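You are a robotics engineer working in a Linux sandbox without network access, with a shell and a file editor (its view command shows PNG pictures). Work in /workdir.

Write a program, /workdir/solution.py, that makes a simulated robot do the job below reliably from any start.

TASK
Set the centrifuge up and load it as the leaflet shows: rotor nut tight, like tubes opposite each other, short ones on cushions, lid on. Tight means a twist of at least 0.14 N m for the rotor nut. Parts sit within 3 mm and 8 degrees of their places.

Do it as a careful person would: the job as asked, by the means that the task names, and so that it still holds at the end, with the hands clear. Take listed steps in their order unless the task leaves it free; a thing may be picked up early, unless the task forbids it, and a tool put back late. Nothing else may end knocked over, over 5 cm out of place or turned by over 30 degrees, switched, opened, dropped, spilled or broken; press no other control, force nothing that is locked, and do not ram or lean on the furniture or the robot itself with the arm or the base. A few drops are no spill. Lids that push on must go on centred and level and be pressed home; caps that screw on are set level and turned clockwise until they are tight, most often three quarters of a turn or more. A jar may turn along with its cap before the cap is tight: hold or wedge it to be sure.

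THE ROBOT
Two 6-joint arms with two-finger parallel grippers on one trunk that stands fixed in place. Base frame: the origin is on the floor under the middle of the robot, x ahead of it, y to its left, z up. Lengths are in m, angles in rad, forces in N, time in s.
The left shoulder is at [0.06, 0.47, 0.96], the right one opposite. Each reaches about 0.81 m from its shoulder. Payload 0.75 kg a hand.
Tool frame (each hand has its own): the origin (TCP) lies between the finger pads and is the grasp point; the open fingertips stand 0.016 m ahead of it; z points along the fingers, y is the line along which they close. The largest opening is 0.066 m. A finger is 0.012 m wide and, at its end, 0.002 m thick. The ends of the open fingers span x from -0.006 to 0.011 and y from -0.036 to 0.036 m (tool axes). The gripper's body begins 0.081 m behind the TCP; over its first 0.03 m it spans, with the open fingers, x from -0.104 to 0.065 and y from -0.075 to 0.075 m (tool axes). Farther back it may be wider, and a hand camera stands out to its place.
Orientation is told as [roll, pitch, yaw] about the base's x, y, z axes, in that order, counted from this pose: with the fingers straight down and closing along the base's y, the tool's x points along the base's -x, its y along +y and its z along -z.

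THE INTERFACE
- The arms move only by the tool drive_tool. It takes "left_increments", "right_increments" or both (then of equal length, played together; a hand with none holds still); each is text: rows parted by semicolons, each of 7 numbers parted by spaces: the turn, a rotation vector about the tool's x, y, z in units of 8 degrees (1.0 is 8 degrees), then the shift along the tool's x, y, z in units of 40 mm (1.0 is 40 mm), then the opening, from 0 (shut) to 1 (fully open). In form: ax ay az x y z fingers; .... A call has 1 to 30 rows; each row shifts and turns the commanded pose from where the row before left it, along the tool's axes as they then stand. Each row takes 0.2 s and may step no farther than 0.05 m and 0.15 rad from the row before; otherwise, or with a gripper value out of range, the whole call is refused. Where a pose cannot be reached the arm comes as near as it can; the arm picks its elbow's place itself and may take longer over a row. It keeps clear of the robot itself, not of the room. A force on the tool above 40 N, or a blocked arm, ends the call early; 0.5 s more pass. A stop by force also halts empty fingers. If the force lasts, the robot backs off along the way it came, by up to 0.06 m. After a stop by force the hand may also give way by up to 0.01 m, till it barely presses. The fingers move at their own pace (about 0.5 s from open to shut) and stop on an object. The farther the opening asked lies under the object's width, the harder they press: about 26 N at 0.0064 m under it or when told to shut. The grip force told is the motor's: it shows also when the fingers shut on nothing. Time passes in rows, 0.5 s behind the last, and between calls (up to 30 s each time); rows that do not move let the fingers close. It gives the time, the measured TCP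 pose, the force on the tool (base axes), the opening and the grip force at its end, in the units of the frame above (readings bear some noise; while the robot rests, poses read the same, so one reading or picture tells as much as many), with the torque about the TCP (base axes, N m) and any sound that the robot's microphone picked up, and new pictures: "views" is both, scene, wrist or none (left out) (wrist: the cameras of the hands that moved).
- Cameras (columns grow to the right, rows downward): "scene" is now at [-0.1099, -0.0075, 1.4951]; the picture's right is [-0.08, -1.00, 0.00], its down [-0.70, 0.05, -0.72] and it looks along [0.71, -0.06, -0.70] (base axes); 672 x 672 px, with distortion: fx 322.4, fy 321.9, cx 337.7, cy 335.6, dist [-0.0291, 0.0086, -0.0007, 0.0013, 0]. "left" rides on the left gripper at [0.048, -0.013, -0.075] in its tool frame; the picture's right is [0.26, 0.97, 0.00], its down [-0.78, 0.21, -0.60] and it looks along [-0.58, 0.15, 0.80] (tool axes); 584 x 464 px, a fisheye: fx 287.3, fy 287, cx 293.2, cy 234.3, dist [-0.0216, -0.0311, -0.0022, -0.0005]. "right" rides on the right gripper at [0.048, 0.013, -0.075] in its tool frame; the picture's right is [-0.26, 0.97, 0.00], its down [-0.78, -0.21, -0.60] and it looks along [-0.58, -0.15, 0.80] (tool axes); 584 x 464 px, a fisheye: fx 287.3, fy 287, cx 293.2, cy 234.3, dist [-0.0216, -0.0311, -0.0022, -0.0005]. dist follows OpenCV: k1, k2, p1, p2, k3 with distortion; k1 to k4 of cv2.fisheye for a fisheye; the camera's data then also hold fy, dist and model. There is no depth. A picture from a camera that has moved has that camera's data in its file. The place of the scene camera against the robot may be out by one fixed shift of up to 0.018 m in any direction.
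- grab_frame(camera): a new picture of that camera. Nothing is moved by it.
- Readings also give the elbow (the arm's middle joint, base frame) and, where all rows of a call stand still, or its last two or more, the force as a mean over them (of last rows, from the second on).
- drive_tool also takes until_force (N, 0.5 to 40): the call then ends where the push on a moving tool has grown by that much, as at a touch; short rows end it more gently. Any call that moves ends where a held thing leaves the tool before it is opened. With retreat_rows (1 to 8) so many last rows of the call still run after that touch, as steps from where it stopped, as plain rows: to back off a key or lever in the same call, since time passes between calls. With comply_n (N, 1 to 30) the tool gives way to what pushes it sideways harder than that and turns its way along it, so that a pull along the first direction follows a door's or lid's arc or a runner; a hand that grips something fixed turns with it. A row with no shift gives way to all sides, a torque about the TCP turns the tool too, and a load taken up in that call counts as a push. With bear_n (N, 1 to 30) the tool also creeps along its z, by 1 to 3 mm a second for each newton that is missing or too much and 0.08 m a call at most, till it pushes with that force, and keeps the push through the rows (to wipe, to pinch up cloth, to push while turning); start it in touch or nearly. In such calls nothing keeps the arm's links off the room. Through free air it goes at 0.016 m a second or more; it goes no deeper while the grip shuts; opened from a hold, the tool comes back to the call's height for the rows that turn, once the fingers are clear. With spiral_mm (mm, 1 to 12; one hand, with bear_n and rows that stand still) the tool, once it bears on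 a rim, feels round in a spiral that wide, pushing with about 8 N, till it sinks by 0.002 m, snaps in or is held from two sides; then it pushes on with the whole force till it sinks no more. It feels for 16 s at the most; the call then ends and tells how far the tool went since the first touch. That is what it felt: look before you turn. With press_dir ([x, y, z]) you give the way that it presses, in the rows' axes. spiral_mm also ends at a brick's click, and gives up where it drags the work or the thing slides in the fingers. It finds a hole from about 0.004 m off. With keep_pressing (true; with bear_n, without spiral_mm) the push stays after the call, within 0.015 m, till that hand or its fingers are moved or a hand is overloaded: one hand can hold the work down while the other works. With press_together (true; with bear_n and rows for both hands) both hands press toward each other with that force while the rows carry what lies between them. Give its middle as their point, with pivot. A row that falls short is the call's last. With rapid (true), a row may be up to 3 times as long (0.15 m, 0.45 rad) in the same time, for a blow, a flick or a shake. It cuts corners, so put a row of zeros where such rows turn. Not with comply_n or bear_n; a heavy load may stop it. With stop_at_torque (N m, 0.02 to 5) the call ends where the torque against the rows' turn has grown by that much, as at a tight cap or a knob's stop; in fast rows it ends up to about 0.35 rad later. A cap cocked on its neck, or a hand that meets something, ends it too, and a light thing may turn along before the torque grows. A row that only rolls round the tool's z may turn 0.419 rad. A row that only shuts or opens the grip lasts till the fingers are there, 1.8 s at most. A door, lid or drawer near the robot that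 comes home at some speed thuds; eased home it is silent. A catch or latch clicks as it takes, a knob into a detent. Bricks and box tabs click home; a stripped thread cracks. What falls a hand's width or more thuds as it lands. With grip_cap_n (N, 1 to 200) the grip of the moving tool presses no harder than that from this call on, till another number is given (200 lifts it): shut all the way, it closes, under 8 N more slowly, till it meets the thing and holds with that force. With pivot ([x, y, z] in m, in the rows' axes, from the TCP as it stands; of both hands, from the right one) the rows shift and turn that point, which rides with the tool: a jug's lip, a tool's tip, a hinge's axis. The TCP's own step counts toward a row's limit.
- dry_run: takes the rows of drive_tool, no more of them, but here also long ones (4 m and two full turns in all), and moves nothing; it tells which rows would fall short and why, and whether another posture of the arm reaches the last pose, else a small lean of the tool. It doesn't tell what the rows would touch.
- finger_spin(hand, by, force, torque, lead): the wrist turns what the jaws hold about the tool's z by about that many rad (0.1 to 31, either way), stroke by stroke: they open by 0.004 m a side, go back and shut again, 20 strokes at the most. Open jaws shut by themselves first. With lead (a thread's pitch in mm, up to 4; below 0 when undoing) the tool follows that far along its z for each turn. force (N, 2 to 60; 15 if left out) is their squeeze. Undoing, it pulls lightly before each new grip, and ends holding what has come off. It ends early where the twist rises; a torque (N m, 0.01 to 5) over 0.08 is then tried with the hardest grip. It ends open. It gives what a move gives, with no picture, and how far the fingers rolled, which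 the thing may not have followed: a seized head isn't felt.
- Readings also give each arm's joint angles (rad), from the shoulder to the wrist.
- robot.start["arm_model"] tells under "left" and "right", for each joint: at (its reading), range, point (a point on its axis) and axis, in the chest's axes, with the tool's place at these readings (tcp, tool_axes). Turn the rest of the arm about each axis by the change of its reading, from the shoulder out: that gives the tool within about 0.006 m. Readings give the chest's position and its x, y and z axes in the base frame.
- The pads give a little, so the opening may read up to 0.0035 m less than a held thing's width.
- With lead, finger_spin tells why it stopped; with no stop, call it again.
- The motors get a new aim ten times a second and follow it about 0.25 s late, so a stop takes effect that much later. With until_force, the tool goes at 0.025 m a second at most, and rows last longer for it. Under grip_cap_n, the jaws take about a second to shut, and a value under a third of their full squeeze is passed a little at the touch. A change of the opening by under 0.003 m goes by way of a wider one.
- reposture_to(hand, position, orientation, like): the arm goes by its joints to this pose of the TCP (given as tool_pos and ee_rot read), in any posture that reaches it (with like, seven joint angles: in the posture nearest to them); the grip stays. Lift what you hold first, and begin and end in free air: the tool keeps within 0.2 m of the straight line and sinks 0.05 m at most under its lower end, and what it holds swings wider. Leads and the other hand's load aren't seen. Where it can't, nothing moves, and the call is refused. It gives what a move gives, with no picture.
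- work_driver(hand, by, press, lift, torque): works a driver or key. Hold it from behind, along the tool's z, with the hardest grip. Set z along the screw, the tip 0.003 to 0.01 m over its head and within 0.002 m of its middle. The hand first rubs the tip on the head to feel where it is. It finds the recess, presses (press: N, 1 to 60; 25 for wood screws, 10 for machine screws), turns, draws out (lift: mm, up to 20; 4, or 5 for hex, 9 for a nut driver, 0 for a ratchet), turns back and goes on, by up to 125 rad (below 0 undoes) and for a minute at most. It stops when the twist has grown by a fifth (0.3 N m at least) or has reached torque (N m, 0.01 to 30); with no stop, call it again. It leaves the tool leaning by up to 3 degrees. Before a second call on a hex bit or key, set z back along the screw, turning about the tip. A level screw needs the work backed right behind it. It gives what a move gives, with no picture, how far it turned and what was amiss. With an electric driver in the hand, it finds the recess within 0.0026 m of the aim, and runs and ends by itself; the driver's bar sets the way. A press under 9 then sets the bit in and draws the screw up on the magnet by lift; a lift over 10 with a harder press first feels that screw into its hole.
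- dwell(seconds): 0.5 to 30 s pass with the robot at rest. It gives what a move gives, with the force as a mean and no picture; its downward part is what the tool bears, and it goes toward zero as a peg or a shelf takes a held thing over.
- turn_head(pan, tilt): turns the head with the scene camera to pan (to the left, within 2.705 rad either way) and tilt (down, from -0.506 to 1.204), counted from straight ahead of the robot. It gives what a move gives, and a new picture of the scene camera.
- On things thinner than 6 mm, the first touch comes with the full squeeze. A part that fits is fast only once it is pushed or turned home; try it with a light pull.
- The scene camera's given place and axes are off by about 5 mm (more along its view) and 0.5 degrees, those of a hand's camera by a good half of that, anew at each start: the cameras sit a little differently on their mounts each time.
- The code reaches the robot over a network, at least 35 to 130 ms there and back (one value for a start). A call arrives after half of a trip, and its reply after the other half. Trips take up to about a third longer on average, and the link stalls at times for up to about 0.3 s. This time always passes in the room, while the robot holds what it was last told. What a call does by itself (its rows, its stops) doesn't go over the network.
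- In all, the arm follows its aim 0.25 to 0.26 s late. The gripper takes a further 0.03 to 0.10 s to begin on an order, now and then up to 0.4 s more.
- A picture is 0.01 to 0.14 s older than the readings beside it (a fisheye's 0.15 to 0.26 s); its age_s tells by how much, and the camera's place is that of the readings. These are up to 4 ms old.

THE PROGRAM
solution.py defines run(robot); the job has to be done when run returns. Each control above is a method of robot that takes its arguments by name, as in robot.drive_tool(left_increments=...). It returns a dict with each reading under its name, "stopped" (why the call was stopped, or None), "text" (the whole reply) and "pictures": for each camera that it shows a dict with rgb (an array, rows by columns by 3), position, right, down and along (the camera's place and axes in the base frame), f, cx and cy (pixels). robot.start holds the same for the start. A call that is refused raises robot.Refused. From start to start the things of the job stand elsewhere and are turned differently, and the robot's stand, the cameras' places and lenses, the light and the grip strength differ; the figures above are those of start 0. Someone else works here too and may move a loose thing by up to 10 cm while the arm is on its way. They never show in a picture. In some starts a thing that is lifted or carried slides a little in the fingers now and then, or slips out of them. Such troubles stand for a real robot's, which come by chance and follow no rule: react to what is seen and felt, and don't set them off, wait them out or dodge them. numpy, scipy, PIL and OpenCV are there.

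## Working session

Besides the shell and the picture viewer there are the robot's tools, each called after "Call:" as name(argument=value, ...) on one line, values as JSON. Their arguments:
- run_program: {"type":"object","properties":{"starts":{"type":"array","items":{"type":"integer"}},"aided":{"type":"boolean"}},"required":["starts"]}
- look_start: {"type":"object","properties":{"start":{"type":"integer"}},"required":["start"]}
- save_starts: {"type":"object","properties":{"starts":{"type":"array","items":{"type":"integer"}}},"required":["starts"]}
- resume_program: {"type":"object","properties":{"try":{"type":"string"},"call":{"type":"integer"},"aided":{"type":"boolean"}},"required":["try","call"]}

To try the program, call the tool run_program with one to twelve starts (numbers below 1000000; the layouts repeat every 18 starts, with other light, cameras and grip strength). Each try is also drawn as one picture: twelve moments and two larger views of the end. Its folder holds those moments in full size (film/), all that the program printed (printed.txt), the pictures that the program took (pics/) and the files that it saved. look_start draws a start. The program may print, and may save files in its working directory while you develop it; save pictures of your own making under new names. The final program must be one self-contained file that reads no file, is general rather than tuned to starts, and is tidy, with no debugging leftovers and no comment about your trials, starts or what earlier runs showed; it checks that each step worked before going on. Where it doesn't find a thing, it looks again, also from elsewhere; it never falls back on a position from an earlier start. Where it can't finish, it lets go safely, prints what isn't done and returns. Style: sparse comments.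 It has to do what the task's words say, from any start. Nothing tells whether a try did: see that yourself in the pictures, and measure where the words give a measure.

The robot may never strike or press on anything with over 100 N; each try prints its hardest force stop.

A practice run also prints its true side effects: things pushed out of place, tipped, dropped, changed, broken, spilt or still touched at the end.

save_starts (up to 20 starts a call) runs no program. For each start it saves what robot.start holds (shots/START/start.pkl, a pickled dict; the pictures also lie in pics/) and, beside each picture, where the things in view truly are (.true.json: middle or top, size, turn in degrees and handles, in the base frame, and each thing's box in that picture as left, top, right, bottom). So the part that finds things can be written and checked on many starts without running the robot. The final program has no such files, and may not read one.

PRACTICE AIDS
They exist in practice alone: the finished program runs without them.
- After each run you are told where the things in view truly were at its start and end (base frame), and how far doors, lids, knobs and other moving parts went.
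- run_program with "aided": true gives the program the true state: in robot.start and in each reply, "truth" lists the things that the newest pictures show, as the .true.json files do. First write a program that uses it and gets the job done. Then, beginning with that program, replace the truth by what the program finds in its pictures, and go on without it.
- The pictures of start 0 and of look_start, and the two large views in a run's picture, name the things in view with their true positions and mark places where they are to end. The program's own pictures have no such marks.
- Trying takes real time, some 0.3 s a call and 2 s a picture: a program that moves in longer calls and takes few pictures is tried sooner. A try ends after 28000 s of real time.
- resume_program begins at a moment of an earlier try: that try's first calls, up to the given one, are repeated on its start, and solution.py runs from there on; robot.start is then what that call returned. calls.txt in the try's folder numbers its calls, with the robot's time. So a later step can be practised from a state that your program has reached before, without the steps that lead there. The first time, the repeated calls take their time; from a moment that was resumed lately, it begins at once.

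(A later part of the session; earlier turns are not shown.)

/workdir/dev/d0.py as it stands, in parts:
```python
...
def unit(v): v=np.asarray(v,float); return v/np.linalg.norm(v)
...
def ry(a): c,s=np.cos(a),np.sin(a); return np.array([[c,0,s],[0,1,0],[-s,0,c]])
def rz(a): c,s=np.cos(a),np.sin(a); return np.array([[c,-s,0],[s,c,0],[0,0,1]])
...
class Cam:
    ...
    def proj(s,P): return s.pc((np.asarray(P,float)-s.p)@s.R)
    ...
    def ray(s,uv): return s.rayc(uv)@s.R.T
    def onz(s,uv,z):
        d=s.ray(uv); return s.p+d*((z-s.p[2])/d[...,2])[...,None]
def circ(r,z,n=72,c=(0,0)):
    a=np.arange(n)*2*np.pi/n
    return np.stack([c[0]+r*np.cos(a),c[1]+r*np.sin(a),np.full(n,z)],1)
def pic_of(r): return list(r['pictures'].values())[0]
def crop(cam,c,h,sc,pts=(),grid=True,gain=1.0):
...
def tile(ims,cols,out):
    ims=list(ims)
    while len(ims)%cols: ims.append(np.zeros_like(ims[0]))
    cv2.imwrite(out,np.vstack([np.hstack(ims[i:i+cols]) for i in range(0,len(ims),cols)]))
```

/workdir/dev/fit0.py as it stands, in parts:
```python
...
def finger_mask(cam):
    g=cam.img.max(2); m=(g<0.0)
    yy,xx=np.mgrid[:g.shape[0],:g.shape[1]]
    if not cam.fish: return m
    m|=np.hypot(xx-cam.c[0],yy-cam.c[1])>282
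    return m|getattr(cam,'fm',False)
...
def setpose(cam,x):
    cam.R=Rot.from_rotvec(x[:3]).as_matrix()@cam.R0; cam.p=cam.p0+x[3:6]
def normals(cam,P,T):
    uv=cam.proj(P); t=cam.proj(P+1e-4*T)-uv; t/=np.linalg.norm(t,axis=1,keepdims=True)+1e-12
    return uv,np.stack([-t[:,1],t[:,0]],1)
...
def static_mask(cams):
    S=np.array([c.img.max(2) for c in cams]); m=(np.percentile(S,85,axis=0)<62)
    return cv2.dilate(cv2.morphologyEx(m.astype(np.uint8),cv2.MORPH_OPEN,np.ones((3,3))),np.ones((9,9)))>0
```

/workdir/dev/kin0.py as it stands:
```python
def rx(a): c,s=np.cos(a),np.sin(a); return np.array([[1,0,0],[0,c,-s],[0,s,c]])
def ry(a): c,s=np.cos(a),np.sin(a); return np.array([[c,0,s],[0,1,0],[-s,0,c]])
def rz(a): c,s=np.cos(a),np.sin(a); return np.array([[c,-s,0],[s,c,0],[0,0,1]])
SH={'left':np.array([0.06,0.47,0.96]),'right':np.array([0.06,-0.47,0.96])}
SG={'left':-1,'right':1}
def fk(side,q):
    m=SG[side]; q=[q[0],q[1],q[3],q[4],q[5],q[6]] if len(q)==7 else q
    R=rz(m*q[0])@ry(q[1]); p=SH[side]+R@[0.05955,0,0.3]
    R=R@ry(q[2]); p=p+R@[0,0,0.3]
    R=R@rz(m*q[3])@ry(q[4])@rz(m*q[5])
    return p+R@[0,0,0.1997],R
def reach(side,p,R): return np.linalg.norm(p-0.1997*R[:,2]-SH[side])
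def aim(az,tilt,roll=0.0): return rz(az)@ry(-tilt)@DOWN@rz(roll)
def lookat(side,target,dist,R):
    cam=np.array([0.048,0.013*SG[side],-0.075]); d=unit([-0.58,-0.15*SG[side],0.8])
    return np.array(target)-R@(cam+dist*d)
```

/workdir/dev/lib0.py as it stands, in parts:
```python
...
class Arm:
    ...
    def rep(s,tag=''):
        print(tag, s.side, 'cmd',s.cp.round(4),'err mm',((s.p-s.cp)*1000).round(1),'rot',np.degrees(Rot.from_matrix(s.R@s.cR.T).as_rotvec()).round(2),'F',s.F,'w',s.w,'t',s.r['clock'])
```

View /workdir/v/a.png

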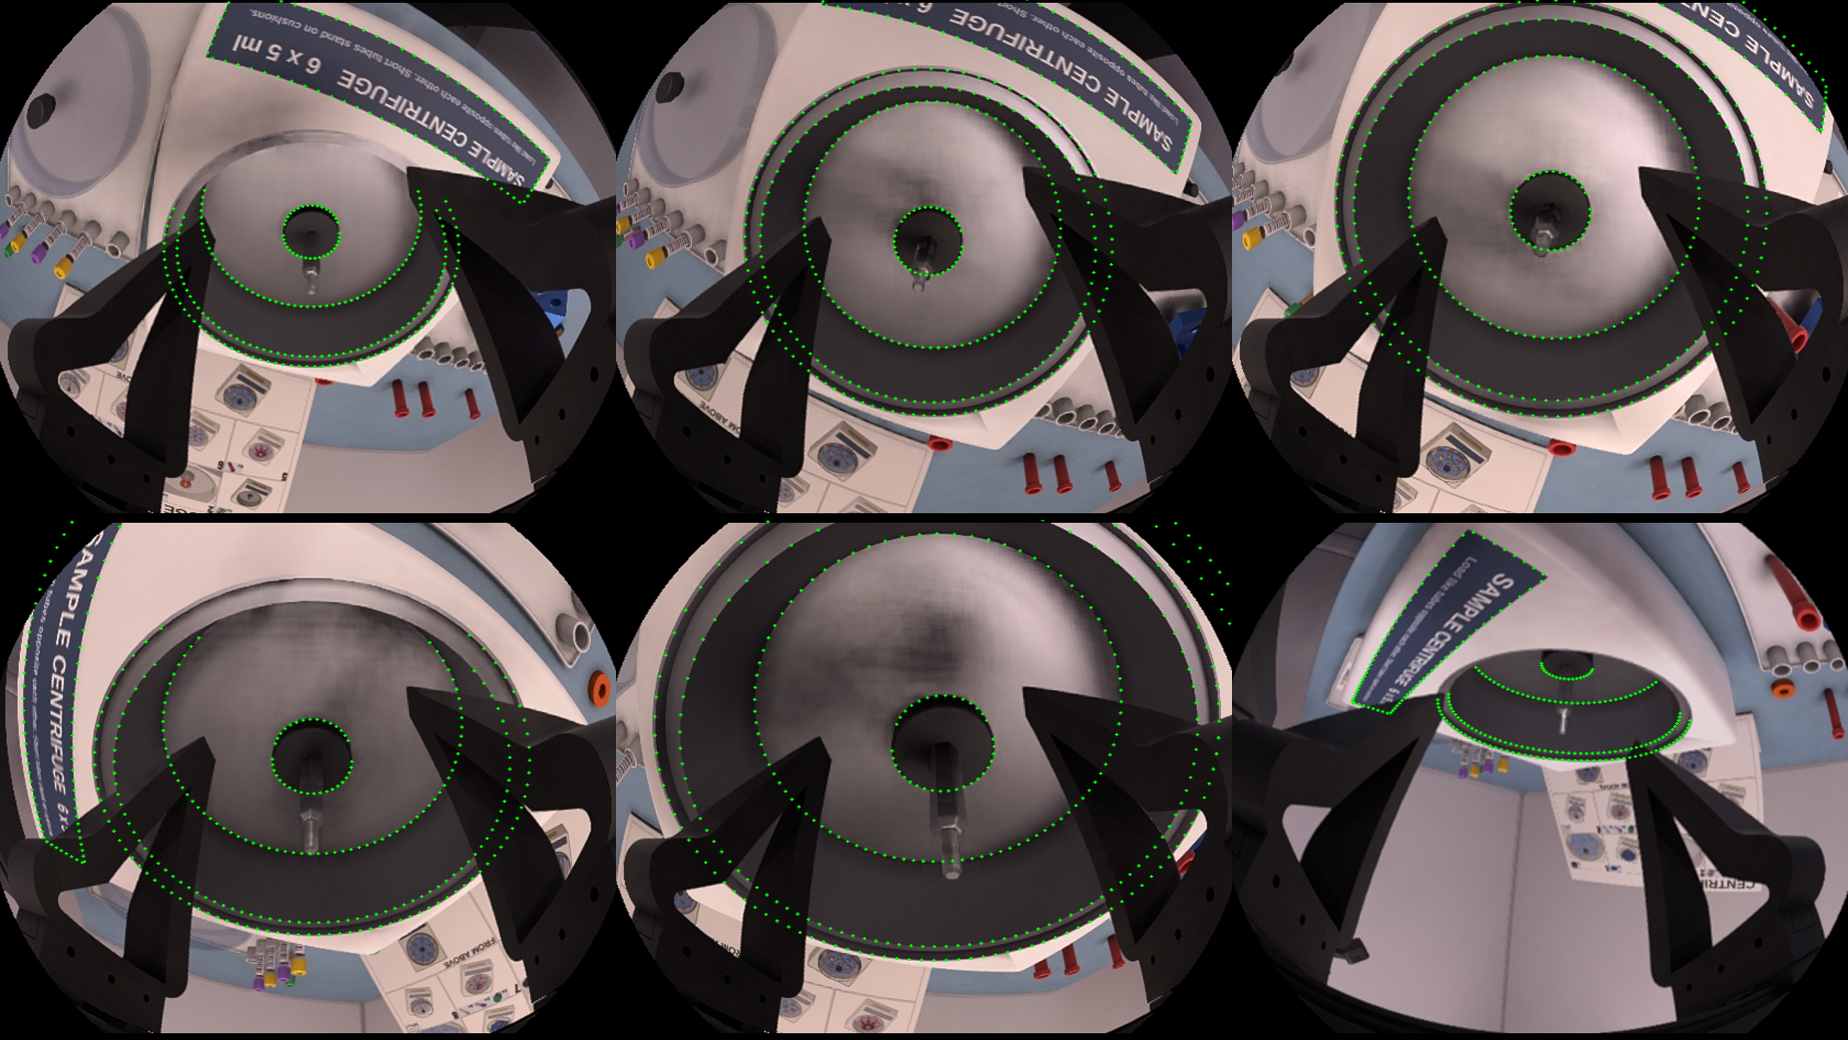

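```bash
cd /workdir/dev && cat > fit1.py <<'E'
from d0 import *
from fit0 import static_mask, finger_mask, setpose, normals
CH=dict(gray=0,red=1,blue=2,yellow=3,purple=4,green=5,orange=6)
def channels(cam):
    L=np.log(cam.img+14); r,g,b=L[...,0],L[...,1],L[...,2]
    return np.stack([(r+g+b)/3,r-g,b-(r+g)/2,(r+g)/2-b,(r+b)/2-g,g-(r+b)/2,r-b],-1)
def samp(img,pts):
    return cv2.remap(img,pts[...,0].astype(np.float32),pts[...,1].astype(np.float32),cv2.INTER_CUBIC,borderMode=cv2.BORDER_REPLICATE)
def edges(cam,uv,n,pol,ch,span):
    s=np.arange(-span-2.5,span+2.51,0.5); pts=uv[:,None]+s[None,:,None]*n[:,None]
    rgb=samp(cam.img,pts); L=np.log(np.maximum(rgb,0)+14)
    Wt=np.array([[1/3,1/3,1/3],[1,-1,0],[-.5,-.5,1],[.5,.5,-1],[.5,-1,.5],[-.5,1,-.5],[1,0,-1]])
    prof=(L*Wt[ch][:,None]).sum(2); d=prof[:,2:]-prof[:,:-2]; d=np.where(pol[:,None]==0,abs(d),d*pol[:,None]); s=s[1:-1]
    mag=np.linalg.norm(rgb[:,2:]-rgb[:,:-2],axis=2)
    pk=np.zeros_like(d); pk[:,3:-3]=np.where((d[:,3:-3]>=d[:,4:-2])&(d[:,3:-3]>=d[:,2:-4]),d[:,3:-3],0)
    j=np.clip((np.minimum(pk,0.25)*np.exp(-0.75*(s/span)**2)).argmax(1),3,len(s)-4); i=np.arange(len(j)); st=pk[i,j]
    j=j-2+np.stack([mag[i,j+k] for k in range(-2,3)],1).argmax(1)
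    a,b,c=mag[i,j-1],mag[i,j],mag[i,j+1]
    q=uv+(s[j]+0.5*np.clip(0.5*(a-c)/np.minimum(a-2*b+c,-1e-6),-1,1))[:,None]*n
    H,W=cam.img.shape[:2]
    ok=(st>0.03)&(q[:,0]>2)&(q[:,0]<W-3)&(q[:,1]>2)&(q[:,1]<H-3)
    qi=np.clip(q.round().astype(int),0,[W-1,H-1]); ok&=~cam.mask[qi[:,1],qi[:,0]]
    return q,ok
def ring(r,z,n,pol,vis=None,ch=0):
    P=circ(r,z,n); T=np.stack([-P[:,1],P[:,0],0*P[:,0]],1)/r
    return [P,T,np.full(n,pol),np.ones(n,bool) if vis is None else vis(P),np.full(n,ch)]
def line(a,b,n,pol,ch=0,vis=True):
    a,b=np.array(a,float),np.array(b,float); t=(np.arange(n)+0.5)/n
    return [a+t[:,None]*(b-a),np.tile(unit(b-a),(n,1)),np.full(n,pol),np.full(n,vis),np.full(n,ch)]
def join(cs,R=np.eye(3),p=np.zeros(3)):
    P,T,pol,vis,ch=[np.concatenate(x) for x in zip(*cs)]
    return [P@R.T+p,T@R.T,pol,vis,ch]
def hides(P,c,r,z0,z1):
    d=c-P; t0,t1=(z0-P[:,2])/d[:,2],(z1-P[:,2])/d[:,2]; lo,hi=np.maximum(np.minimum(t0,t1),0),np.maximum(t0,t1)
    t=np.clip(-(P[:,:2]*d[:,:2]).sum(1)/(d[:,:2]**2).sum(1),lo,np.maximum(hi,lo))
    return (hi>lo)&(np.linalg.norm(P[:,:2]+t[:,None]*d[:,:2],axis=1)<r)
def cyl(c,r,z0,z1,pol,ch,n=24,m=8,ends=(1,1)):
    D=np.hypot(c[0],c[1]); a=np.arctan2(c[1],c[0]); h=np.arccos(min(r/D,1)); cs=[]
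    for sg in(1,-1):
        e=r*np.array([np.cos(a+sg*h),np.sin(a+sg*h)]); A,B=[*e,z0],[*e,z1]
        cs.append(line(*((A,B) if sg>0 else (B,A)),m,pol,ch,D>r*1.3))
    cs.append(ring(r,z1,n,pol,lambda P:(P[:,:2]@c[:2]<r*r)&bool(ends[1]),ch)); cs.append(ring(r,z0,n,pol,lambda P:(P[:,:2]@c[:2]>r*r)&bool(ends[0]),ch))
    return join(cs)
def bundle(cams,model,g0,gs,spans,ps=0.01,rs=0.06,verbose=True):
    names=list(g0); ng=len(names); gv=np.array([g0[k] for k in names],float); gp=gv.copy(); gsig=np.array([gs.get(k,1e-7) for k in names])
    X=np.array([[*Rot.from_matrix(c.R@c.R0.T).as_rotvec(),*(c.p-c.p0)] for c in cams])
    for span in spans:
        obs=[]
        for c,x in zip(cams,X):
            setpose(c,x); P,T,pol,vis,ch=model(dict(zip(names,gv)),c); uv,n=normals(c,P,T)
            q,ok=edges(c,uv,n,pol,ch,span); ok&=vis; obs.append((q,n,ok)); c.obs=(q,ok,uv,vis)
        def res(i,gv,x):
            c=cams[i]; setpose(c,x); P=model(dict(zip(names,gv)),c)[0]; q,n,ok=obs[i]
            return ((c.proj(P[ok])-q[ok])*n[ok]).sum(1)
        Js=[];rs0=[]; N=ng+6*len(cams)
        for i in range(len(cams)):
            r=res(i,gv,X[i]); J=np.zeros((len(r),N))
            for k in range(ng):
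                if gsig[k]>1e-6: d=gv.copy(); d[k]+=1e-5; J[:,k]=(res(i,d,X[i])-r)/1e-5
            for k in range(6): d=X[i].copy(); d[k]+=1e-5; J[:,ng+6*i+k]=(res(i,gv,d)-r)/1e-5
            Js.append(J); rs0.append(r)
        J=np.vstack(Js); r=np.concatenate(rs0); d=np.zeros(N)
        sig=np.concatenate([gsig]+[[rs]*3+[ps]*3]*len(cams)); cur=np.concatenate([gv-gp,X.ravel()])
        for it in range(6):
            w=1/(1+((r+J@d)/max(0.5,span/(1+it)))**2)**2
            d=-np.linalg.solve(J.T@(J*w[:,None])+np.diag(1/sig**2),J.T@(w*r)+cur/sig**2)
        gv+=d[:ng]; X+=d[ng:].reshape(-1,6)
    for c,x in zip(cams,X): setpose(c,x)
    g=dict(zip(names,gv))
    if verbose:
        print('med',[round(float(np.median(abs(r))),2) for r in rs0 if len(r)],[len(r) for r in rs0]); print({k:round(float(v)*1000,2) for k,v in g.items()})
    return g,X
def coarse(cam,model,g,rng=0.12):
    P,T,pol,vis,ch=model(g,cam); P,T,pol,ch=P[vis],T[vis],pol[vis],ch[vis]
    f=gaussian_filter(channels(cam),(2.5,2.5,0)); gy,gx=np.gradient(f,axis=(0,1)); gx[cam.mask]=0; gy[cam.mask]=0
    best=(-1,None); H,W=f.shape[:2]; R0=cam.R.copy()
    for c in np.arange(-0.09,0.091,0.03):
     for a in np.arange(-rng,rng,0.012):
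      for b in np.arange(-rng,rng,0.012):
        cam.R=R0@Rot.from_rotvec([a,b,c]).as_matrix(); uv,n=normals(cam,P,T)
        i=np.clip(uv.round().astype(int),0,[W-1,H-1]); d=gx[i[:,1],i[:,0],ch]*n[:,0]+gy[i[:,1],i[:,0],ch]*n[:,1]
        s=np.clip(np.where(pol==0,abs(d),d*pol),-0.03,0.05).sum()
        if s>best[0]: best=(s,cam.R.copy())
    cam.R=best[1]
def prep(cam):
    cam.R0,cam.p0=cam.R.copy(),cam.p.copy(); cam.mask=finger_mask(cam); return cam
def sleeve(g,c):
    b=cyl(c,g['sr'],0,0.066-g['sh'],-1,1,ends=(1,0)); b[3]&=~hides(b[0],c,g['sR']+0.0005,0.066-g['sh'],0.066)
    return join([b,cyl(c,g['sR'],0.066-g['sh'],0.066,-1,1,m=2,ends=(0,1))])
def at(fn,g,cam,p,R=np.eye(3)): p=np.array(p,float); return join([fn(g,R.T@(cam.p-p))],R,p)
def centri(g,c):
    def through(P,r,z):
        t=(z-P[:,2])/(c[2]-P[:,2]); Q=P+t[:,None]*(c-P); return np.hypot(Q[:,0],Q[:,1])<r-0.002
    H=0.108
    below=lambda P: through(P,g['r1'],H)&through(P,g['r2'],g['z2'])
    cs=[ring(g['r1'],H,90,1,lambda P:(P[:,:2]@c[:2])<g['r1']**2*0.9),ring(g['r2'],g['z2'],90,1,lambda P:through(P,g['r1'],H)&((P[:,:2]@c[:2])<g['r2']**2*0.9)),ring(g['r2'],g['z3'],90,-1,below),
      ring(g['r4'],g['z4'],36,1,lambda P:below(P)&((P[:,:2]@c[:2])<g['r4']**2*0.9)),ring(g['r4'],g['z3'],36,1,lambda P:below(P)&((P[:,:2]@c[:2])>g['r4']**2*1.1))]
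    K=[[g['x0'],-g['ly'],H+g['lz']],[g['x1'],-g['ly'],H+g['lz']],[g['x1'],g['ly'],H+g['lz']],[g['x0'],g['ly'],H+g['lz']]]
    return join(cs+[line(K[i],K[(i+1)%4],[8,30][i%2],1) for i in range(4)])
def load4():
    log=pickle.load(open('/workdir/runs/004_start1/log.pkl','rb'))
    C={t:Cam(pic_of(g)) for t,g,*_ in log}
    for pre in (['cent','spindle','lid','tubes'],['Lcent','rot','nut']):
        cs=[c for t,c in C.items() if any(t.startswith(p) for p in pre)]; m=static_mask(cs)
        for c in cs: c.fm=m
    return {t:prep(c) for t,c in C.items()}
SLV=[[0.666,0.324,0.74],[0.536,0.338,0.74],[0.675,0.136,0.74],[0.666,0.189,0.74],[0.435,0.08,0.744],[0.617,-0.035,0.74]]
E
cat > cfit.py <<'E'
from fit1 import *
C=load4(); cams=[c for t,c in C.items() if 'cent' in t or t=='spindle']
g,X=pickle.load(open('/tmp/cent.pkl','rb'))
for c,x in zip(cams,X): setpose(c,x)
def cap(ch): return lambda g,c: cyl(c,0.008,0.083-g['caph'],0.083,-1,ch,m=4)
def model(g,cam):
    Rb=rz(np.radians(3)+g['yaw']); pb=np.array([0.425,-0.136,0.74])+Rb@[g['off'],0,0]
    return join([at(centri,g,cam,pb,Rb)]+[at(sleeve,g,cam,p) for p in SLV]+[at(cap(3+i%2),g,cam,[0.563,-0.355-0.04*i,0.744]) for i in range(4)])
g.update(sr=0.009,sR=0.011,sh=0.008,caph=0.018,yaw=0,off=0.025,lz=0)
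gs={k:0.005 for k in g}
g,X=bundle(cams,model,g,gs,[5,4,4,3,3,2,2,2]); print(np.c_[np.degrees(X[:,:3]),X[:,3:]*1000].round(1))
pickle.dump((g,X),open('/tmp/cent2.pkl','wb'))
# triangulate spindle features
c=C['spindle']; pb=np.array([0.425,-0.136,0.74])+rz(np.radians(3)+g['yaw'])@[g['off'],0,0]
def axis_z(c,uv):
    d=c.ray(uv); t=((pb-c.p)[:2]@d[:2])/(d[:2]@d[:2]); P=c.p+t*d; return ((P-pb)*1000).round(2)
for uv in [(317.5,320),(308,316),(326,316),(307.5,283),(324.5,283),(297,277),(331,277),(297,243),(327.5,240)]: print(uv,axis_z(c,uv))
for uv in [(301.5,200),(315,198.7),(322.5,208),(297,210)]: print(uv,((c.onz(uv,0.74+g['z4'])-pb)*1000).round(2))
E
python3 cfit.py
cat > rfit.py <<'E'
from fit1 import *
C=load4(); cams=[c for t,c in C.items() if t.startswith('rot')]
def rotor(g,c):
    b=g['b']; cs=[]; t=np.tan(np.pi/6)
    for k in range(6):
        Rk=rz(k*np.pi/3); ck=Rk.T@c; nrm=np.array([-np.sin(b),0,np.cos(b)]); u=np.array([np.cos(b),0,np.sin(b)]); h=np.array([g['hr'],0,g['hz']])
        top=h+u*g['s1']; low=top-nrm*g['th']; up=(ck-h)@nrm>0.01; side=(ck-top)@u>0
        e=lambda p:(p+[0,-p[0]*t,0],p+[0,p[0]*t,0])
        hole=join([ring(g['rh'],0,24,0,None,0)],ry(-b),h); hole[3]&=((ck-h)@nrm>0.35*np.linalg.norm(ck-h))&~hides(hole[0],ck,g['R']+0.001,0.02,g['H'])
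        cs.append(join([line(*e(top),14,-1,2,up and not side),line(*e(low),14,-1,2,side),hole,line([g['hx'],-g['hx']*t,g['H']],[g['hx'],g['hx']*t,g['H']],4,1,0)],Rk))
    cs.append(ring(g['R'],g['H'],36,0,None,0))
    return join(cs)
def model(g,cam):
    return join([at(rotor,g,cam,[0.44,0.185,0.744],rz(np.pi/2))]+[at(sleeve,g,cam,p) for p in SLV])
if __name__=='__main__':
    g=dict(b=np.radians(30),hr=0.049,hz=0.032,s1=0.026,th=0.01,rh=0.0095,R=0.018,H=0.04,hx=0.0055,sr=0.009,sR=0.011,sh=0.008)
    for c in cams: coarse(c,model,g)
    gs={k:0.004 for k in g}; gs['b']=0.1
    g,X=bundle(cams,model,g,gs,[10,8,6,5,4,4,3,3,2,2,2]); print(np.degrees(g['b'])); print(np.c_[np.degrees(X[:,:3]),X[:,3:]*1000].round(1))
    pickle.dump((g,X),open('/tmp/rot.pkl','wb'))
    tile([crop(c,c.proj([0.44,0.185,0.77]),150,2,[c.obs[2][c.obs[3]]],grid=False) for c in cams],3,'/workdir/v/a.png')
E
python3 rfit.py
```

```text
med [0.28, 0.27, 0.22, 0.15, 0.19, 0.22, 0.2, 0.23, 0.22, 0.14, 0.2, 0.31, 0.38] [470, 364, 515, 348, 378, 410, 283, 454, 340, 252, 271, 361, 149]
{'r1': 101.58, 'r2': 94.39, 'z2': 101.28, 'z3': 38.86, 'r4': 23.08, 'z4': 49.88, 'x0': -154.4, 'x1': -114.98, 'ly': 103.2, 'sr': 8.61, 'sR': 11.44, 'sh': 8.0, 'caph': 11.97, 'yaw': 4.1, 'off': 22.31, 'lz': -0.58}
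[[ 0.3 -0.8  0.7  1.1  5.   2.3]
 [ 0.1 -1.1  0.8 -0.1  5.5  3.5]
 [ 0.4 -0.9  0.7 -1.3  3.4 -0.8]
 [ 0.5 -1.3  1.  -1.1 -0.3  1.3]
 [ 0.6 -1.   0.6 -4.3  6.2  1.9]
 [ 0.2 -1.   0.7 -0.9  4.7  1.6]
 [ 0.3 -1.2  0.8 -0.2  4.7  3.2]
 [ 0.3 -1.   0.6 -2.5  3.7 -0.4]
 [ 0.4 -1.   1.3 -3.3 -3.7  2.5]
 [ 0.6 -0.9  0.4 -8.5  5.1  2.1]
 [ 0.6 -1.4  0.7 -1.9  3.5  2.3]
 [ 1.4 -3.2 -3.5 -4.7 -3.8  8.6]
 [-1.8 -2.9 -5.6  1.1  2.8 -3.5]]
(317.5, 320) [ 1.0000e-02 -2.0000e-02  1.1478e+02]
(308, 316) [  1.5   -2.64 112.99]
(326, 316) [ -1.58   2.35 113.52]
(307.5, 283) [ 1.35 -2.35 98.38]
(324.5, 283) [-1.91  2.8  99.05]
(297, 277) [ 2.94 -5.76 95.46]
(331, 277) [-3.53  4.82 96.67]
(297, 243) [ 2.87 -5.59 76.14]
(327.5, 240) [-3.91  5.25 75.8 ]
(301.5, 200) [-2.46 -5.52 49.88]
(315, 198.7) [-6.   -0.05 49.88]
(322.5, 208) [-2.92  5.83 49.88]
(297, 210) [ 3.68 -4.88 49.88]
med [0.28, 0.31, 0.35, 0.3, 0.26, 0.28] [460, 405, 429, 437, 376, 381]
{'b': 514.93, 'hr': 51.73, 'hz': 35.39, 's1': 19.73, 'th': 14.05, 'rh': 10.27, 'R': 18.55, 'H': 39.07, 'hx': 5.91, 'sr': 8.57, 'sR': 11.07, 'sh': 8.0}
29.50308224781177
[[ 1.6 -3.  -4.  -2.4 -0.3 -1.6]
 [ 1.6 -2.1 -3.4 -1.6 -1.6 -0.5]
 [ 1.5 -2.6 -4.4 -2.7 -0.7 -0.2]
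 [ 1.7 -2.3 -3.8 -6.  -2.3 -1.3]
 [ 1.7 -2.3 -4.   2.2 -2.4  1.9]
 [ 1.6 -1.5 -4.6 -8.4 -5.3  0.2]]
```

View /workdir/v/a.png

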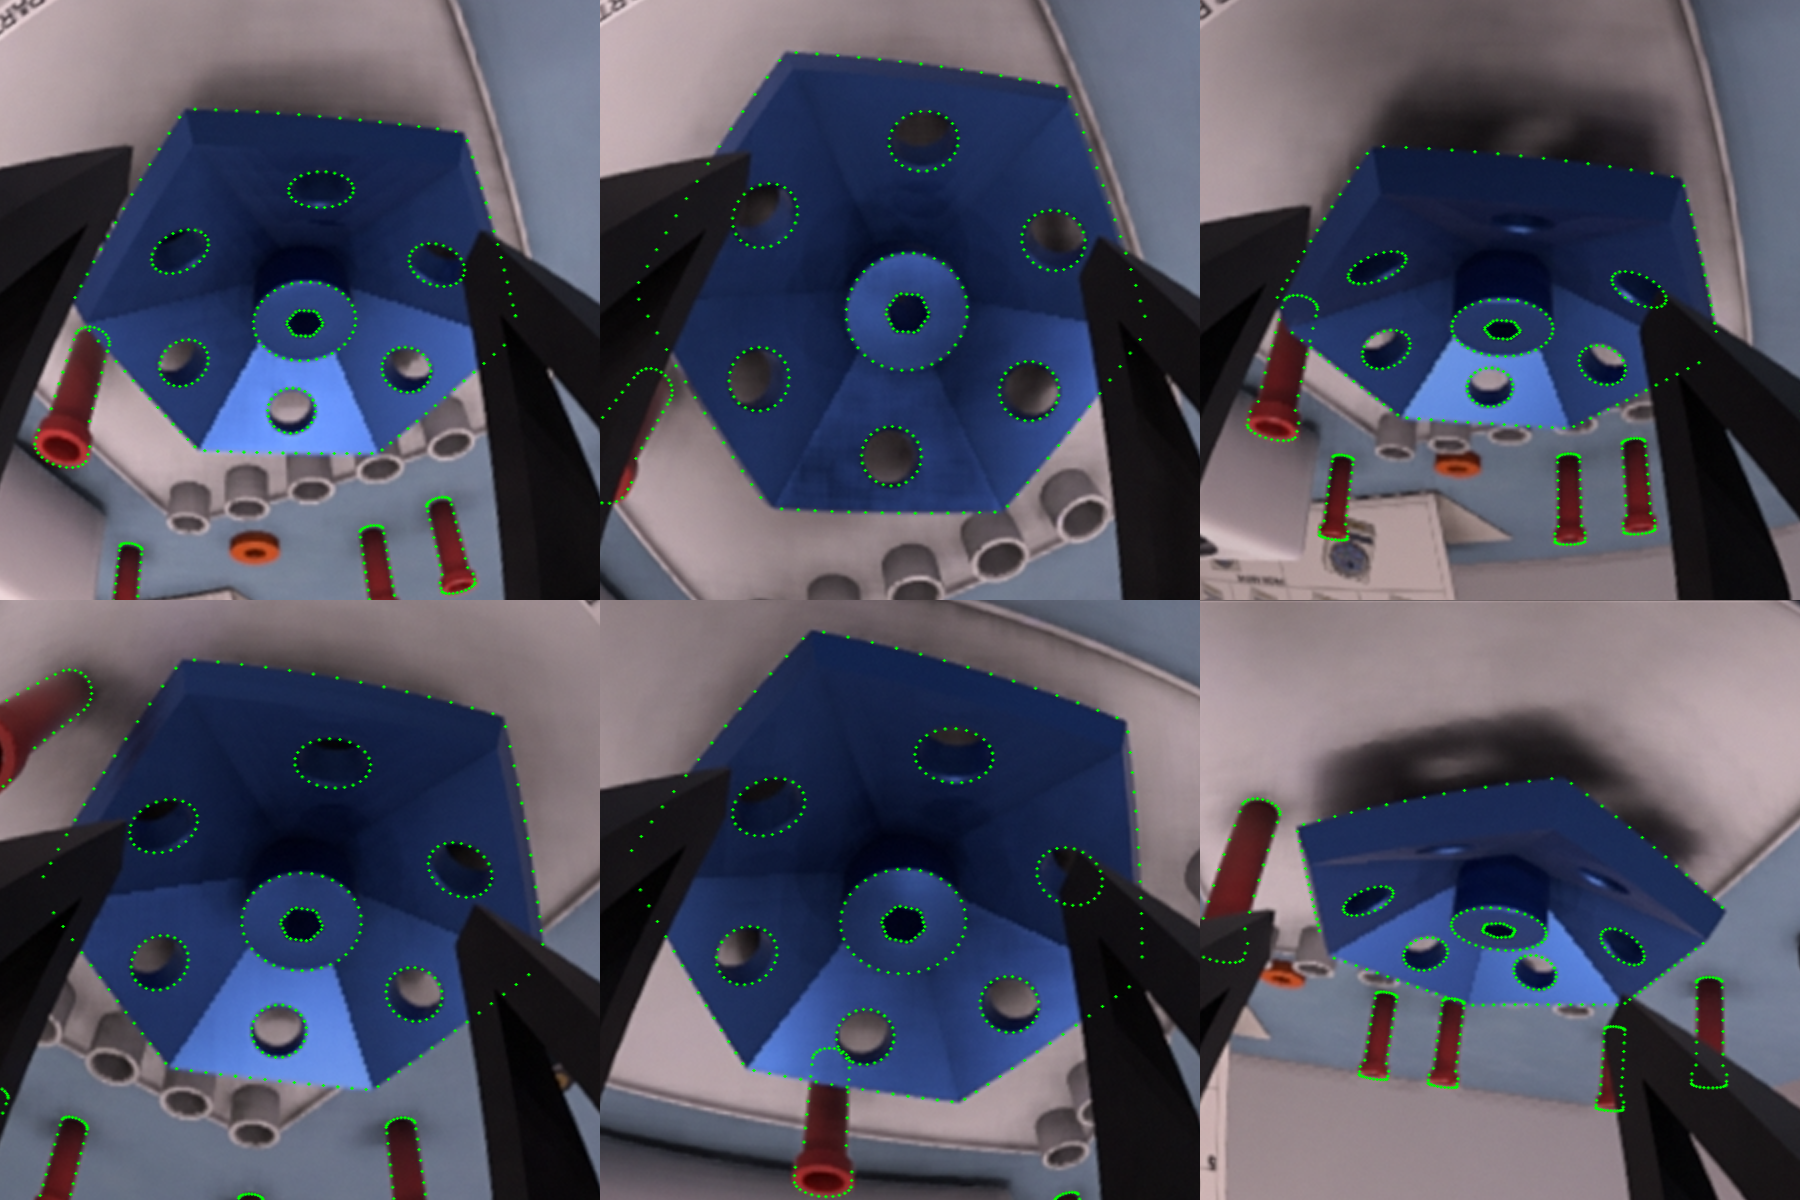

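```bash
cd /workdir/dev && cat > e3.py <<'E'
def run(robot):
    L,R=Arm(robot,'left'),Arm(robot,'right')
    log=[]; T={t['name']:np.array(t['centre']) for t in robot.start['truth']}
    cy=[t for t in robot.start['truth'] if t['name']=='centrifuge'][0]
    S=T['centrifuge']+rz(np.radians(cy['yaw']+90))@[0.025,0,0]
    def shot(a,tag,cam=None):
        r=robot.grab_frame(camera=cam or a.side); log.append((tag,r,a.r,a.side,a.cp,a.cR))
    def go(a,p,Rm,tag=None,g=None,hold=2):
        p=np.array(p,float)
        if reach(a.side,p,Rm)>0.595: print('skip',tag,reach(a.side,p,Rm)); return False
        a.go(p,Rm,g=g,hold=hold)
        if tag: shot(a,tag)
        return True
    rng=np.random.default_rng(int(abs(S[1])*1000))
    go(L,[0.3,0.5,1.05],aim(0,0)); go(R,[0.3,-0.5,1.05],aim(0,0))
    for a,targets in ((L,[T['rotor']]*9+[S]*11),(R,[np.array([0.56,S[1]-0.28,0.8])]*5+[S]*13)):
        for i,t in enumerate(targets):
            d=t-SH[a.side]; az0=np.arctan2(d[1],d[0])
            for k in range(300):
                Rm=aim(az0+rng.uniform(-0.8,0.8),rng.uniform(-0.3,0.7),rng.uniform(-0.9,0.9)); p=lookat(a.side,t,rng.uniform(0.13,0.25),Rm)
                if p[2]>0.885 and 0.33<reach(a.side,p,Rm)<0.59 and p[0]>0.28: break
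            else: continue
            go(a,p,Rm,'cal%s%d'%(a.side,i))
        sg=-SG[a.side]
        go(a,[0.45,0.3*sg,1.0],aim(0,0.9))
        for g in (1,0.6,0.3,0.0,1):
            a.go(g=g,n=1,hold=3); shot(a,'fing%s%.1f'%(a.side,g))
        go(a,[0.3,0.5*sg,1.05],aim(0,0))
    if S[1]<-0.1:
        a=R; Rm=aim(0.7,0); S=S+[-0.001,-0.004,0]
        go(a,[S[0],S[1],0.95],Rm); go(a,[S[0],S[1],0.88],Rm,'above'); a.go([S[0],S[1],0.845],Rm,step=0.01,hold=2); shot(a,'at'); a.rep()
        a.go(g=0,n=1,hold=3); shot(a,'grip'); print(a.r['text'])
        for k in range(3):
            r=a.go(R=a.cR@rz(0.15),turn=0.03,hold=2,stop_at_torque=0.3); a.rep(); print(r['right_wrist_torque'],r['right_opening'])
            if r['stopped']: break
        shot(a,'turned'); a.go(g=1,n=1,hold=3); a.go(a.cp+[0,0,0.1]); shot(a,'after')
    pickle.dump(log,open('log.pkl','wb'))
E
cat lib0.py kin0.py e3.py > ../solution.py
```

```text
(no output)
```

Call:
run_program(starts=[3,7,2], aided=true)

```text
start 3: the program ran to its end; ended at 132 s after 112 calls; force stops 0; side effects: none; picture: runs/005_start3/film.png
truly, at the start (base frame, m): centrifuge middle [0.435, -0.13, 0.794], turned -90.0 degrees; damper ring middle [0.653, 0.078, 0.745], turned -50.0 degrees; rotor middle [0.44, 0.185, 0.767], turned -90.0 degrees; tube sleeve middle [0.608, 0.264, 0.773], turned -68.0 degrees; yellow-capped tube middle [0.557, -0.357, 0.785], turned -90.0 degrees; tube sleeve middle [0.372, 0.337, 0.773], turned 32.0 degrees; purple-capped tube middle [0.557, -0.477, 0.785], turned -90.0 degrees; tube sleeve middle [0.629, -0.139, 0.773], turned -74.0 degrees; tube cushion middle [0.342, 0.069, 0.754], turned 12.0 degrees; short green-capped tube middle [0.71, -0.414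, 0.771], turned 99.0 degrees; tube sleeve middle [0.641, 0.001, 0.773], turned -75.0 degrees; yellow-capped tube middle [0.557, -0.437, 0.785], turned -90.0 degrees; tube sleeve middle [0.432, 0.018, 0.773], turned -46.0 degrees; purple-capped tube middle [0.557, -0.397, 0.785], turned -90.0 degrees; tube sleeve middle [0.663, 0.143, 0.773], turned -123.0 degrees; tube cushion middle [0.482, 0.323, 0.75], turned 71.0 degrees
truly, at the end (base frame, m): centrifuge middle [0.435, -0.13, 0.794], turned -90.0 degrees; damper ring middle [0.653, 0.078, 0.745], turned -50.0 degrees; rotor middle [0.44, 0.185, 0.767], turned -90.0 degrees; tube sleeve middle [0.608, 0.264, 0.773], turned -68.0 degrees; yellow-capped tube middle [0.557, -0.357, 0.785], turned -90.0 degrees; tube sleeve middle [0.372, 0.337, 0.773], turned 32.0 degrees; purple-capped tube middle [0.557, -0.477, 0.785], turned -90.0 degrees; tube sleeve middle [0.629, -0.139, 0.773], turned -74.0 degrees; tube cushion middle [0.342, 0.069, 0.754], turned 12.0 degrees; short green-capped tube middle [0.71, -0.414, 0.771], turned 99.0 degrees; tube sleeve middle [0.641, 0.001, 0.773], turned -75.0 degrees; yellow-capped tube middle [0.557, -0.437, 0.785], turned -90.0 degrees; tube sleeve middle [0.432, 0.018, 0.773], turned -46.0 degrees; purple-capped tube middle [0.557, -0.397, 0.785], turned -90.0 degrees; tube sleeve middle [0.663, 0.143, 0.773], turned -123.0 degrees; tube cushion middle [0.482, 0.323, 0.75], turned 71.0 degrees
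 right cmd [ 0.459 -0.134  0.845] err mm [1.9 1.2 5.4] rot [-0.14 -0.72 -0.12] F [-0.3  1.2  1.6] w 0.0661 t 120.7
clock: 122.5
left_tool_pos: [0.2967, 0.5027, 1.0459]
left_ee_rot: [-0.022, -0.005, 0.0]
left_ft_force: [0.2, -0.1, 0.2]
left_mean force: [0.15, -0.18, 0.15]
left_wrist_torque: [-0.03, -0.02, 0.01]
left_opening: 0.0662
left_gripper_force: 0.1
left_joint angles: [-0.155, -0.398, 0.0, 2.016, 0.023, 1.522, -0.159]
left_elbow: [0.0017, 0.4585, 1.2616]
right_tool_pos: [0.4584, -0.1292, 0.85]
right_ee_rot: [-0.005, -0.011, 0.703]
right_ft_force: [0.5, 3.6, 8.3]
right_mean force: [0.48, 2.09, 5.86]
right_wrist_torque: [0.08, 0.42, 0.09]
right_opening: 0.0053
right_gripper_force: 32.9
right_joint angles: [0.709, 0.703, 0.0, 1.21, -0.005, 1.22, 0.005]
right_elbow: [0.2405, -0.3117, 1.1518]
right joints allow a turn about the tool's z of: [2.967, -2.967]
chest position: [-0.0002, -0.0, 0.96]
chest axes: [[1.0, 0.0, 0.0001], [0.0, 1.0, -0.0001], [-0.0001, 0.0001, 1.0]]
head pan, tilt: [-0.175, 0.979]
 right cmd [ 0.459 -0.134  0.845] err mm [-0.9  4.7  5. ] rot [ 0.27 -0.44  0.97] F [1.3 2.2 5.7] w 0.0053 t 124.5
[0.08, 0.24, 0.05] 0.0053
 right cmd [ 0.459 -0.134  0.845] err mm [-1.1  4.7  5. ] rot [ 0.26 -0.32  0.69] F [-4.5 -1.1  3.1] w 0.0053 t 126.5
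[0.32, 0.06, 0.07] 0.0053
 right cmd [ 0.459 -0.134  0.845] err mm [-0.9  4.9  4.9] rot [ 0.21 -0.36  0.4 ] F [-2.7  0.9  5. ] w 0.0053 t 128.4
[0.31, 0.32, 0.04] 0.0053

start 7: the program ran to its end; ended at 121 s after 102 calls; force stops 0; side effects: none; picture: runs/005_start7/film.png
truly, at the start (base frame, m): centrifuge middle [0.418, 0.011, 0.794], turned -92.0 degrees; damper ring middle [0.258, 0.35, 0.745], turned 110.0 degrees; rotor middle [0.44, 0.335, 0.767], turned -90.0 degrees; tube sleeve middle [0.338, 0.477, 0.773], turned -174.0 degrees; yellow-capped tube middle [0.563, -0.205, 0.785], turned -90.0 degrees; tube sleeve middle [0.672, 0.315, 0.773], turned 0.0 degrees; purple-capped tube middle [0.563, -0.325, 0.785], turned -90.0 degrees; tube sleeve middle [0.616, 0.045, 0.773], turned -65.0 degrees; tube cushion middle [0.633, 0.296, 0.75], turned -47.0 degrees; short green-capped tube middle [0.657, -0.074, 0.771], turned -44.0 degrees; tube sleeve middle [0.604, 0.416, 0.773], turned 31.0 degrees; yellow-capped tube middle [0.563, -0.285, 0.785], turned -90.0 degrees; tube sleeve middle [0.417, 0.215, 0.777], turned -115.0 degrees; purple-capped tube middle [0.563, -0.245, 0.785], turned -90.0 degrees; tube sleeve middle [0.563, 0.205, 0.777], turned -90.0 degrees; tube cushion middle [0.647, 0.378, 0.75], turned 141.0 degrees
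truly, at the end (base frame, m): centrifuge middle [0.418, 0.011, 0.794], turned -92.0 degrees; damper ring middle [0.258, 0.35, 0.745], turned 110.0 degrees; rotor middle [0.44, 0.335, 0.767], turned -90.0 degrees; tube sleeve middle [0.338, 0.477, 0.773], turned -174.0 degrees; yellow-capped tube middle [0.563, -0.205, 0.785], turned -90.0 degrees; tube sleeve middle [0.672, 0.315, 0.773], turned 0.0 degrees; purple-capped tube middle [0.563, -0.325, 0.785], turned -90.0 degrees; tube sleeve middle [0.616, 0.045, 0.773], turned -65.0 degrees; tube cushion middle [0.633, 0.296, 0.75], turned -47.0 degrees; short green-capped tube middle [0.657, -0.074, 0.771], turned -44.0 degrees; tube sleeve middle [0.604, 0.416, 0.773], turned 31.0 degrees; yellow-capped tube middle [0.563, -0.285, 0.785], turned -90.0 degrees; tube sleeve middle [0.417, 0.215, 0.777], turned -115.0 degrees; purple-capped tube middle [0.563, -0.245, 0.785], turned -90.0 degrees; tube sleeve middle [0.563, 0.205, 0.777], turned -90.0 degrees; tube cushion middle [0.647, 0.378, 0.75], turned 141.0 degrees

start 2: the program ran to its end; ended at 118 s after 102 calls; force stops 0; side effects: none; picture: runs/005_start2/film.png
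truly, at the start (base frame, m): centrifuge middle [0.435, 0.057, 0.794], turned -94.0 degrees; damper ring middle [0.619, 0.264, 0.745], turned 121.0 degrees; rotor middle [0.415, 0.384, 0.767], turned -90.0 degrees; tube sleeve middle [0.696, 0.525, 0.773], turned -141.0 degrees; yellow-capped tube middle [0.563, -0.155, 0.785], turned -90.0 degrees; tube sleeve middle [0.547, 0.354, 0.777], turned -121.0 degrees; purple-capped tube middle [0.563, -0.275, 0.785], turned -90.0 degrees; tube sleeve middle [0.61, 0.512, 0.773], turned -96.0 degrees; tube cushion middle [0.304, 0.31, 0.754], turned -64.0 degrees; short green-capped tube middle [0.74, -0.263, 0.771], turned -4.0 degrees; tube sleeve middle [0.647, 0.029, 0.773], turned 36.0 degrees; yellow-capped tube middle [0.563, -0.235, 0.785], turned -90.0 degrees; tube sleeve middle [0.382, 0.498, 0.773], turned 94.0 degrees; purple-capped tube middle [0.563, -0.195, 0.785], turned -90.0 degrees; tube sleeve middle [0.269, 0.369, 0.777], turned -142.0 degrees; tube cushion middle [0.594, 0.449, 0.75], turned 143.0 degrees
truly, at the end (base frame, m): centrifuge middle [0.435, 0.057, 0.794], turned -94.0 degrees; damper ring middle [0.619, 0.264, 0.745], turned 121.0 degrees; rotor middle [0.415, 0.384, 0.767], turned -90.0 degrees; tube sleeve middle [0.696, 0.525, 0.773], turned -141.0 degrees; yellow-capped tube middle [0.563, -0.155, 0.785], turned -90.0 degrees; tube sleeve middle [0.547, 0.354, 0.777], turned -121.0 degrees; purple-capped tube middle [0.563, -0.275, 0.785], turned -90.0 degrees; tube sleeve middle [0.61, 0.512, 0.773], turned -96.0 degrees; tube cushion middle [0.304, 0.31, 0.754], turned -64.0 degrees; short green-capped tube middle [0.74, -0.263, 0.771], turned -4.0 degrees; tube sleeve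 middle [0.647, 0.029, 0.773], turned 36.0 degrees; yellow-capped tube middle [0.563, -0.235, 0.785], turned -90.0 degrees; tube sleeve middle [0.382, 0.498, 0.773], turned 94.0 degrees; purple-capped tube middle [0.563, -0.195, 0.785], turned -90.0 degrees; tube sleeve middle [0.269, 0.369, 0.777], turned -142.0 degrees; tube cushion middle [0.594, 0.449, 0.75], turned 143.0 degrees
```

```bash
cd /workdir/runs; ls; cut -c1-200 005*/printed.txt
```

```text
002_start1
003_start1
004_start1
005_start2
005_start3
005_start7
 right cmd [ 0.459 -0.134  0.845] err mm [1.9 1.2 5.4] rot [-0.14 -0.72 -0.12] F [-0.3  1.2  1.6] w 0.0661 t 120.7
clock: 122.5
left_tool_pos: [0.2967, 0.5027, 1.0459]
left_ee_rot: [-0.022, -0.005, 0.0]
left_ft_force: [0.2, -0.1, 0.2]
left_mean force: [0.15, -0.18, 0.15]
left_wrist_torque: [-0.03, -0.02, 0.01]
left_opening: 0.0662
left_gripper_force: 0.1
left_joint angles: [-0.155, -0.398, 0.0, 2.016, 0.023, 1.522, -0.159]
left_elbow: [0.0017, 0.4585, 1.2616]
right_tool_pos: [0.4584, -0.1292, 0.85]
right_ee_rot: [-0.005, -0.011, 0.703]
right_ft_force: [0.5, 3.6, 8.3]
right_mean force: [0.48, 2.09, 5.86]
right_wrist_torque: [0.08, 0.42, 0.09]
right_opening: 0.0053
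right_gripper_force: 32.9
right_joint angles: [0.709, 0.703, 0.0, 1.21, -0.005, 1.22, 0.005]
right_elbow: [0.2405, -0.3117, 1.1518]
right joints allow a turn about the tool's z of: [2.967, -2.967]
chest position: [-0.0002, -0.0, 0.96]
chest axes: [[1.0, 0.0, 0.0001], [0.0, 1.0, -0.0001], [-0.0001, 0.0001, 1.0]]
head pan, tilt: [-0.175, 0.979]
 right cmd [ 0.459 -0.134  0.845] err mm [-0.9  4.7  5. ] rot [ 0.27 -0.44  0.97] F [1.3 2.2 5.7] w 0.0053 t 124.5
[0.08, 0.24, 0.05] 0.0053
 right cmd [ 0.459 -0.134  0.845] err mm [-1.1  4.7  5. ] rot [ 0.26 -0.32  0.69] F [-4.5 -1.1  3.1] w 0.0053 t 126.5
[0.32, 0.06, 0.07] 0.0053
 right cmd [ 0.459 -0.134  0.845] err mm [-0.9  4.9  4.9] rot [ 0.21 -0.36  0.4 ] F [-2.7  0.9  5. ] w 0.0053 t 128.4
[0.31, 0.32, 0.04] 0.0053
```

```bash
cd /workdir/dev; cat > /tmp/a.py <<'E'
import sys; sys.path.insert(0,'/workdir/dev')
from d0 import *
log=pickle.load(open('/workdir/runs/005_start3/log.pkl','rb'))
C={t:Cam(pic_of(g)) for t,g,*_ in log}
tile([crop(C[t],(295,225),80,3,gain=1.6) for t in ('at','grip','turned','after')],4,'/workdir/v/a.png')
tile([crop(C['fingleft'+t],(292,232),292,1.6,gain=2.2)[90:840] for t in ('1.0','0.6','0.3','0.0')],2,'/workdir/v/b.png')
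for t,g,r,*_ in log:
    if t.startswith('fing'): print(t,r['left_opening'],r['right_opening'])
E
python3 /tmp/a.py
```

```text
fingleft1.0 0.0659 0.0661
fingleft0.6 0.04 0.0661
fingleft0.3 0.0198 0.0661
fingleft0.0 0.0001 0.0661
fingleft1.0 0.0662 0.0661
fingright1.0 0.0662 0.0661
fingright0.6 0.0662 0.04
fingright0.3 0.0662 0.0204
fingright0.0 0.0662 0.0002
fingright1.0 0.0662 0.0661
```

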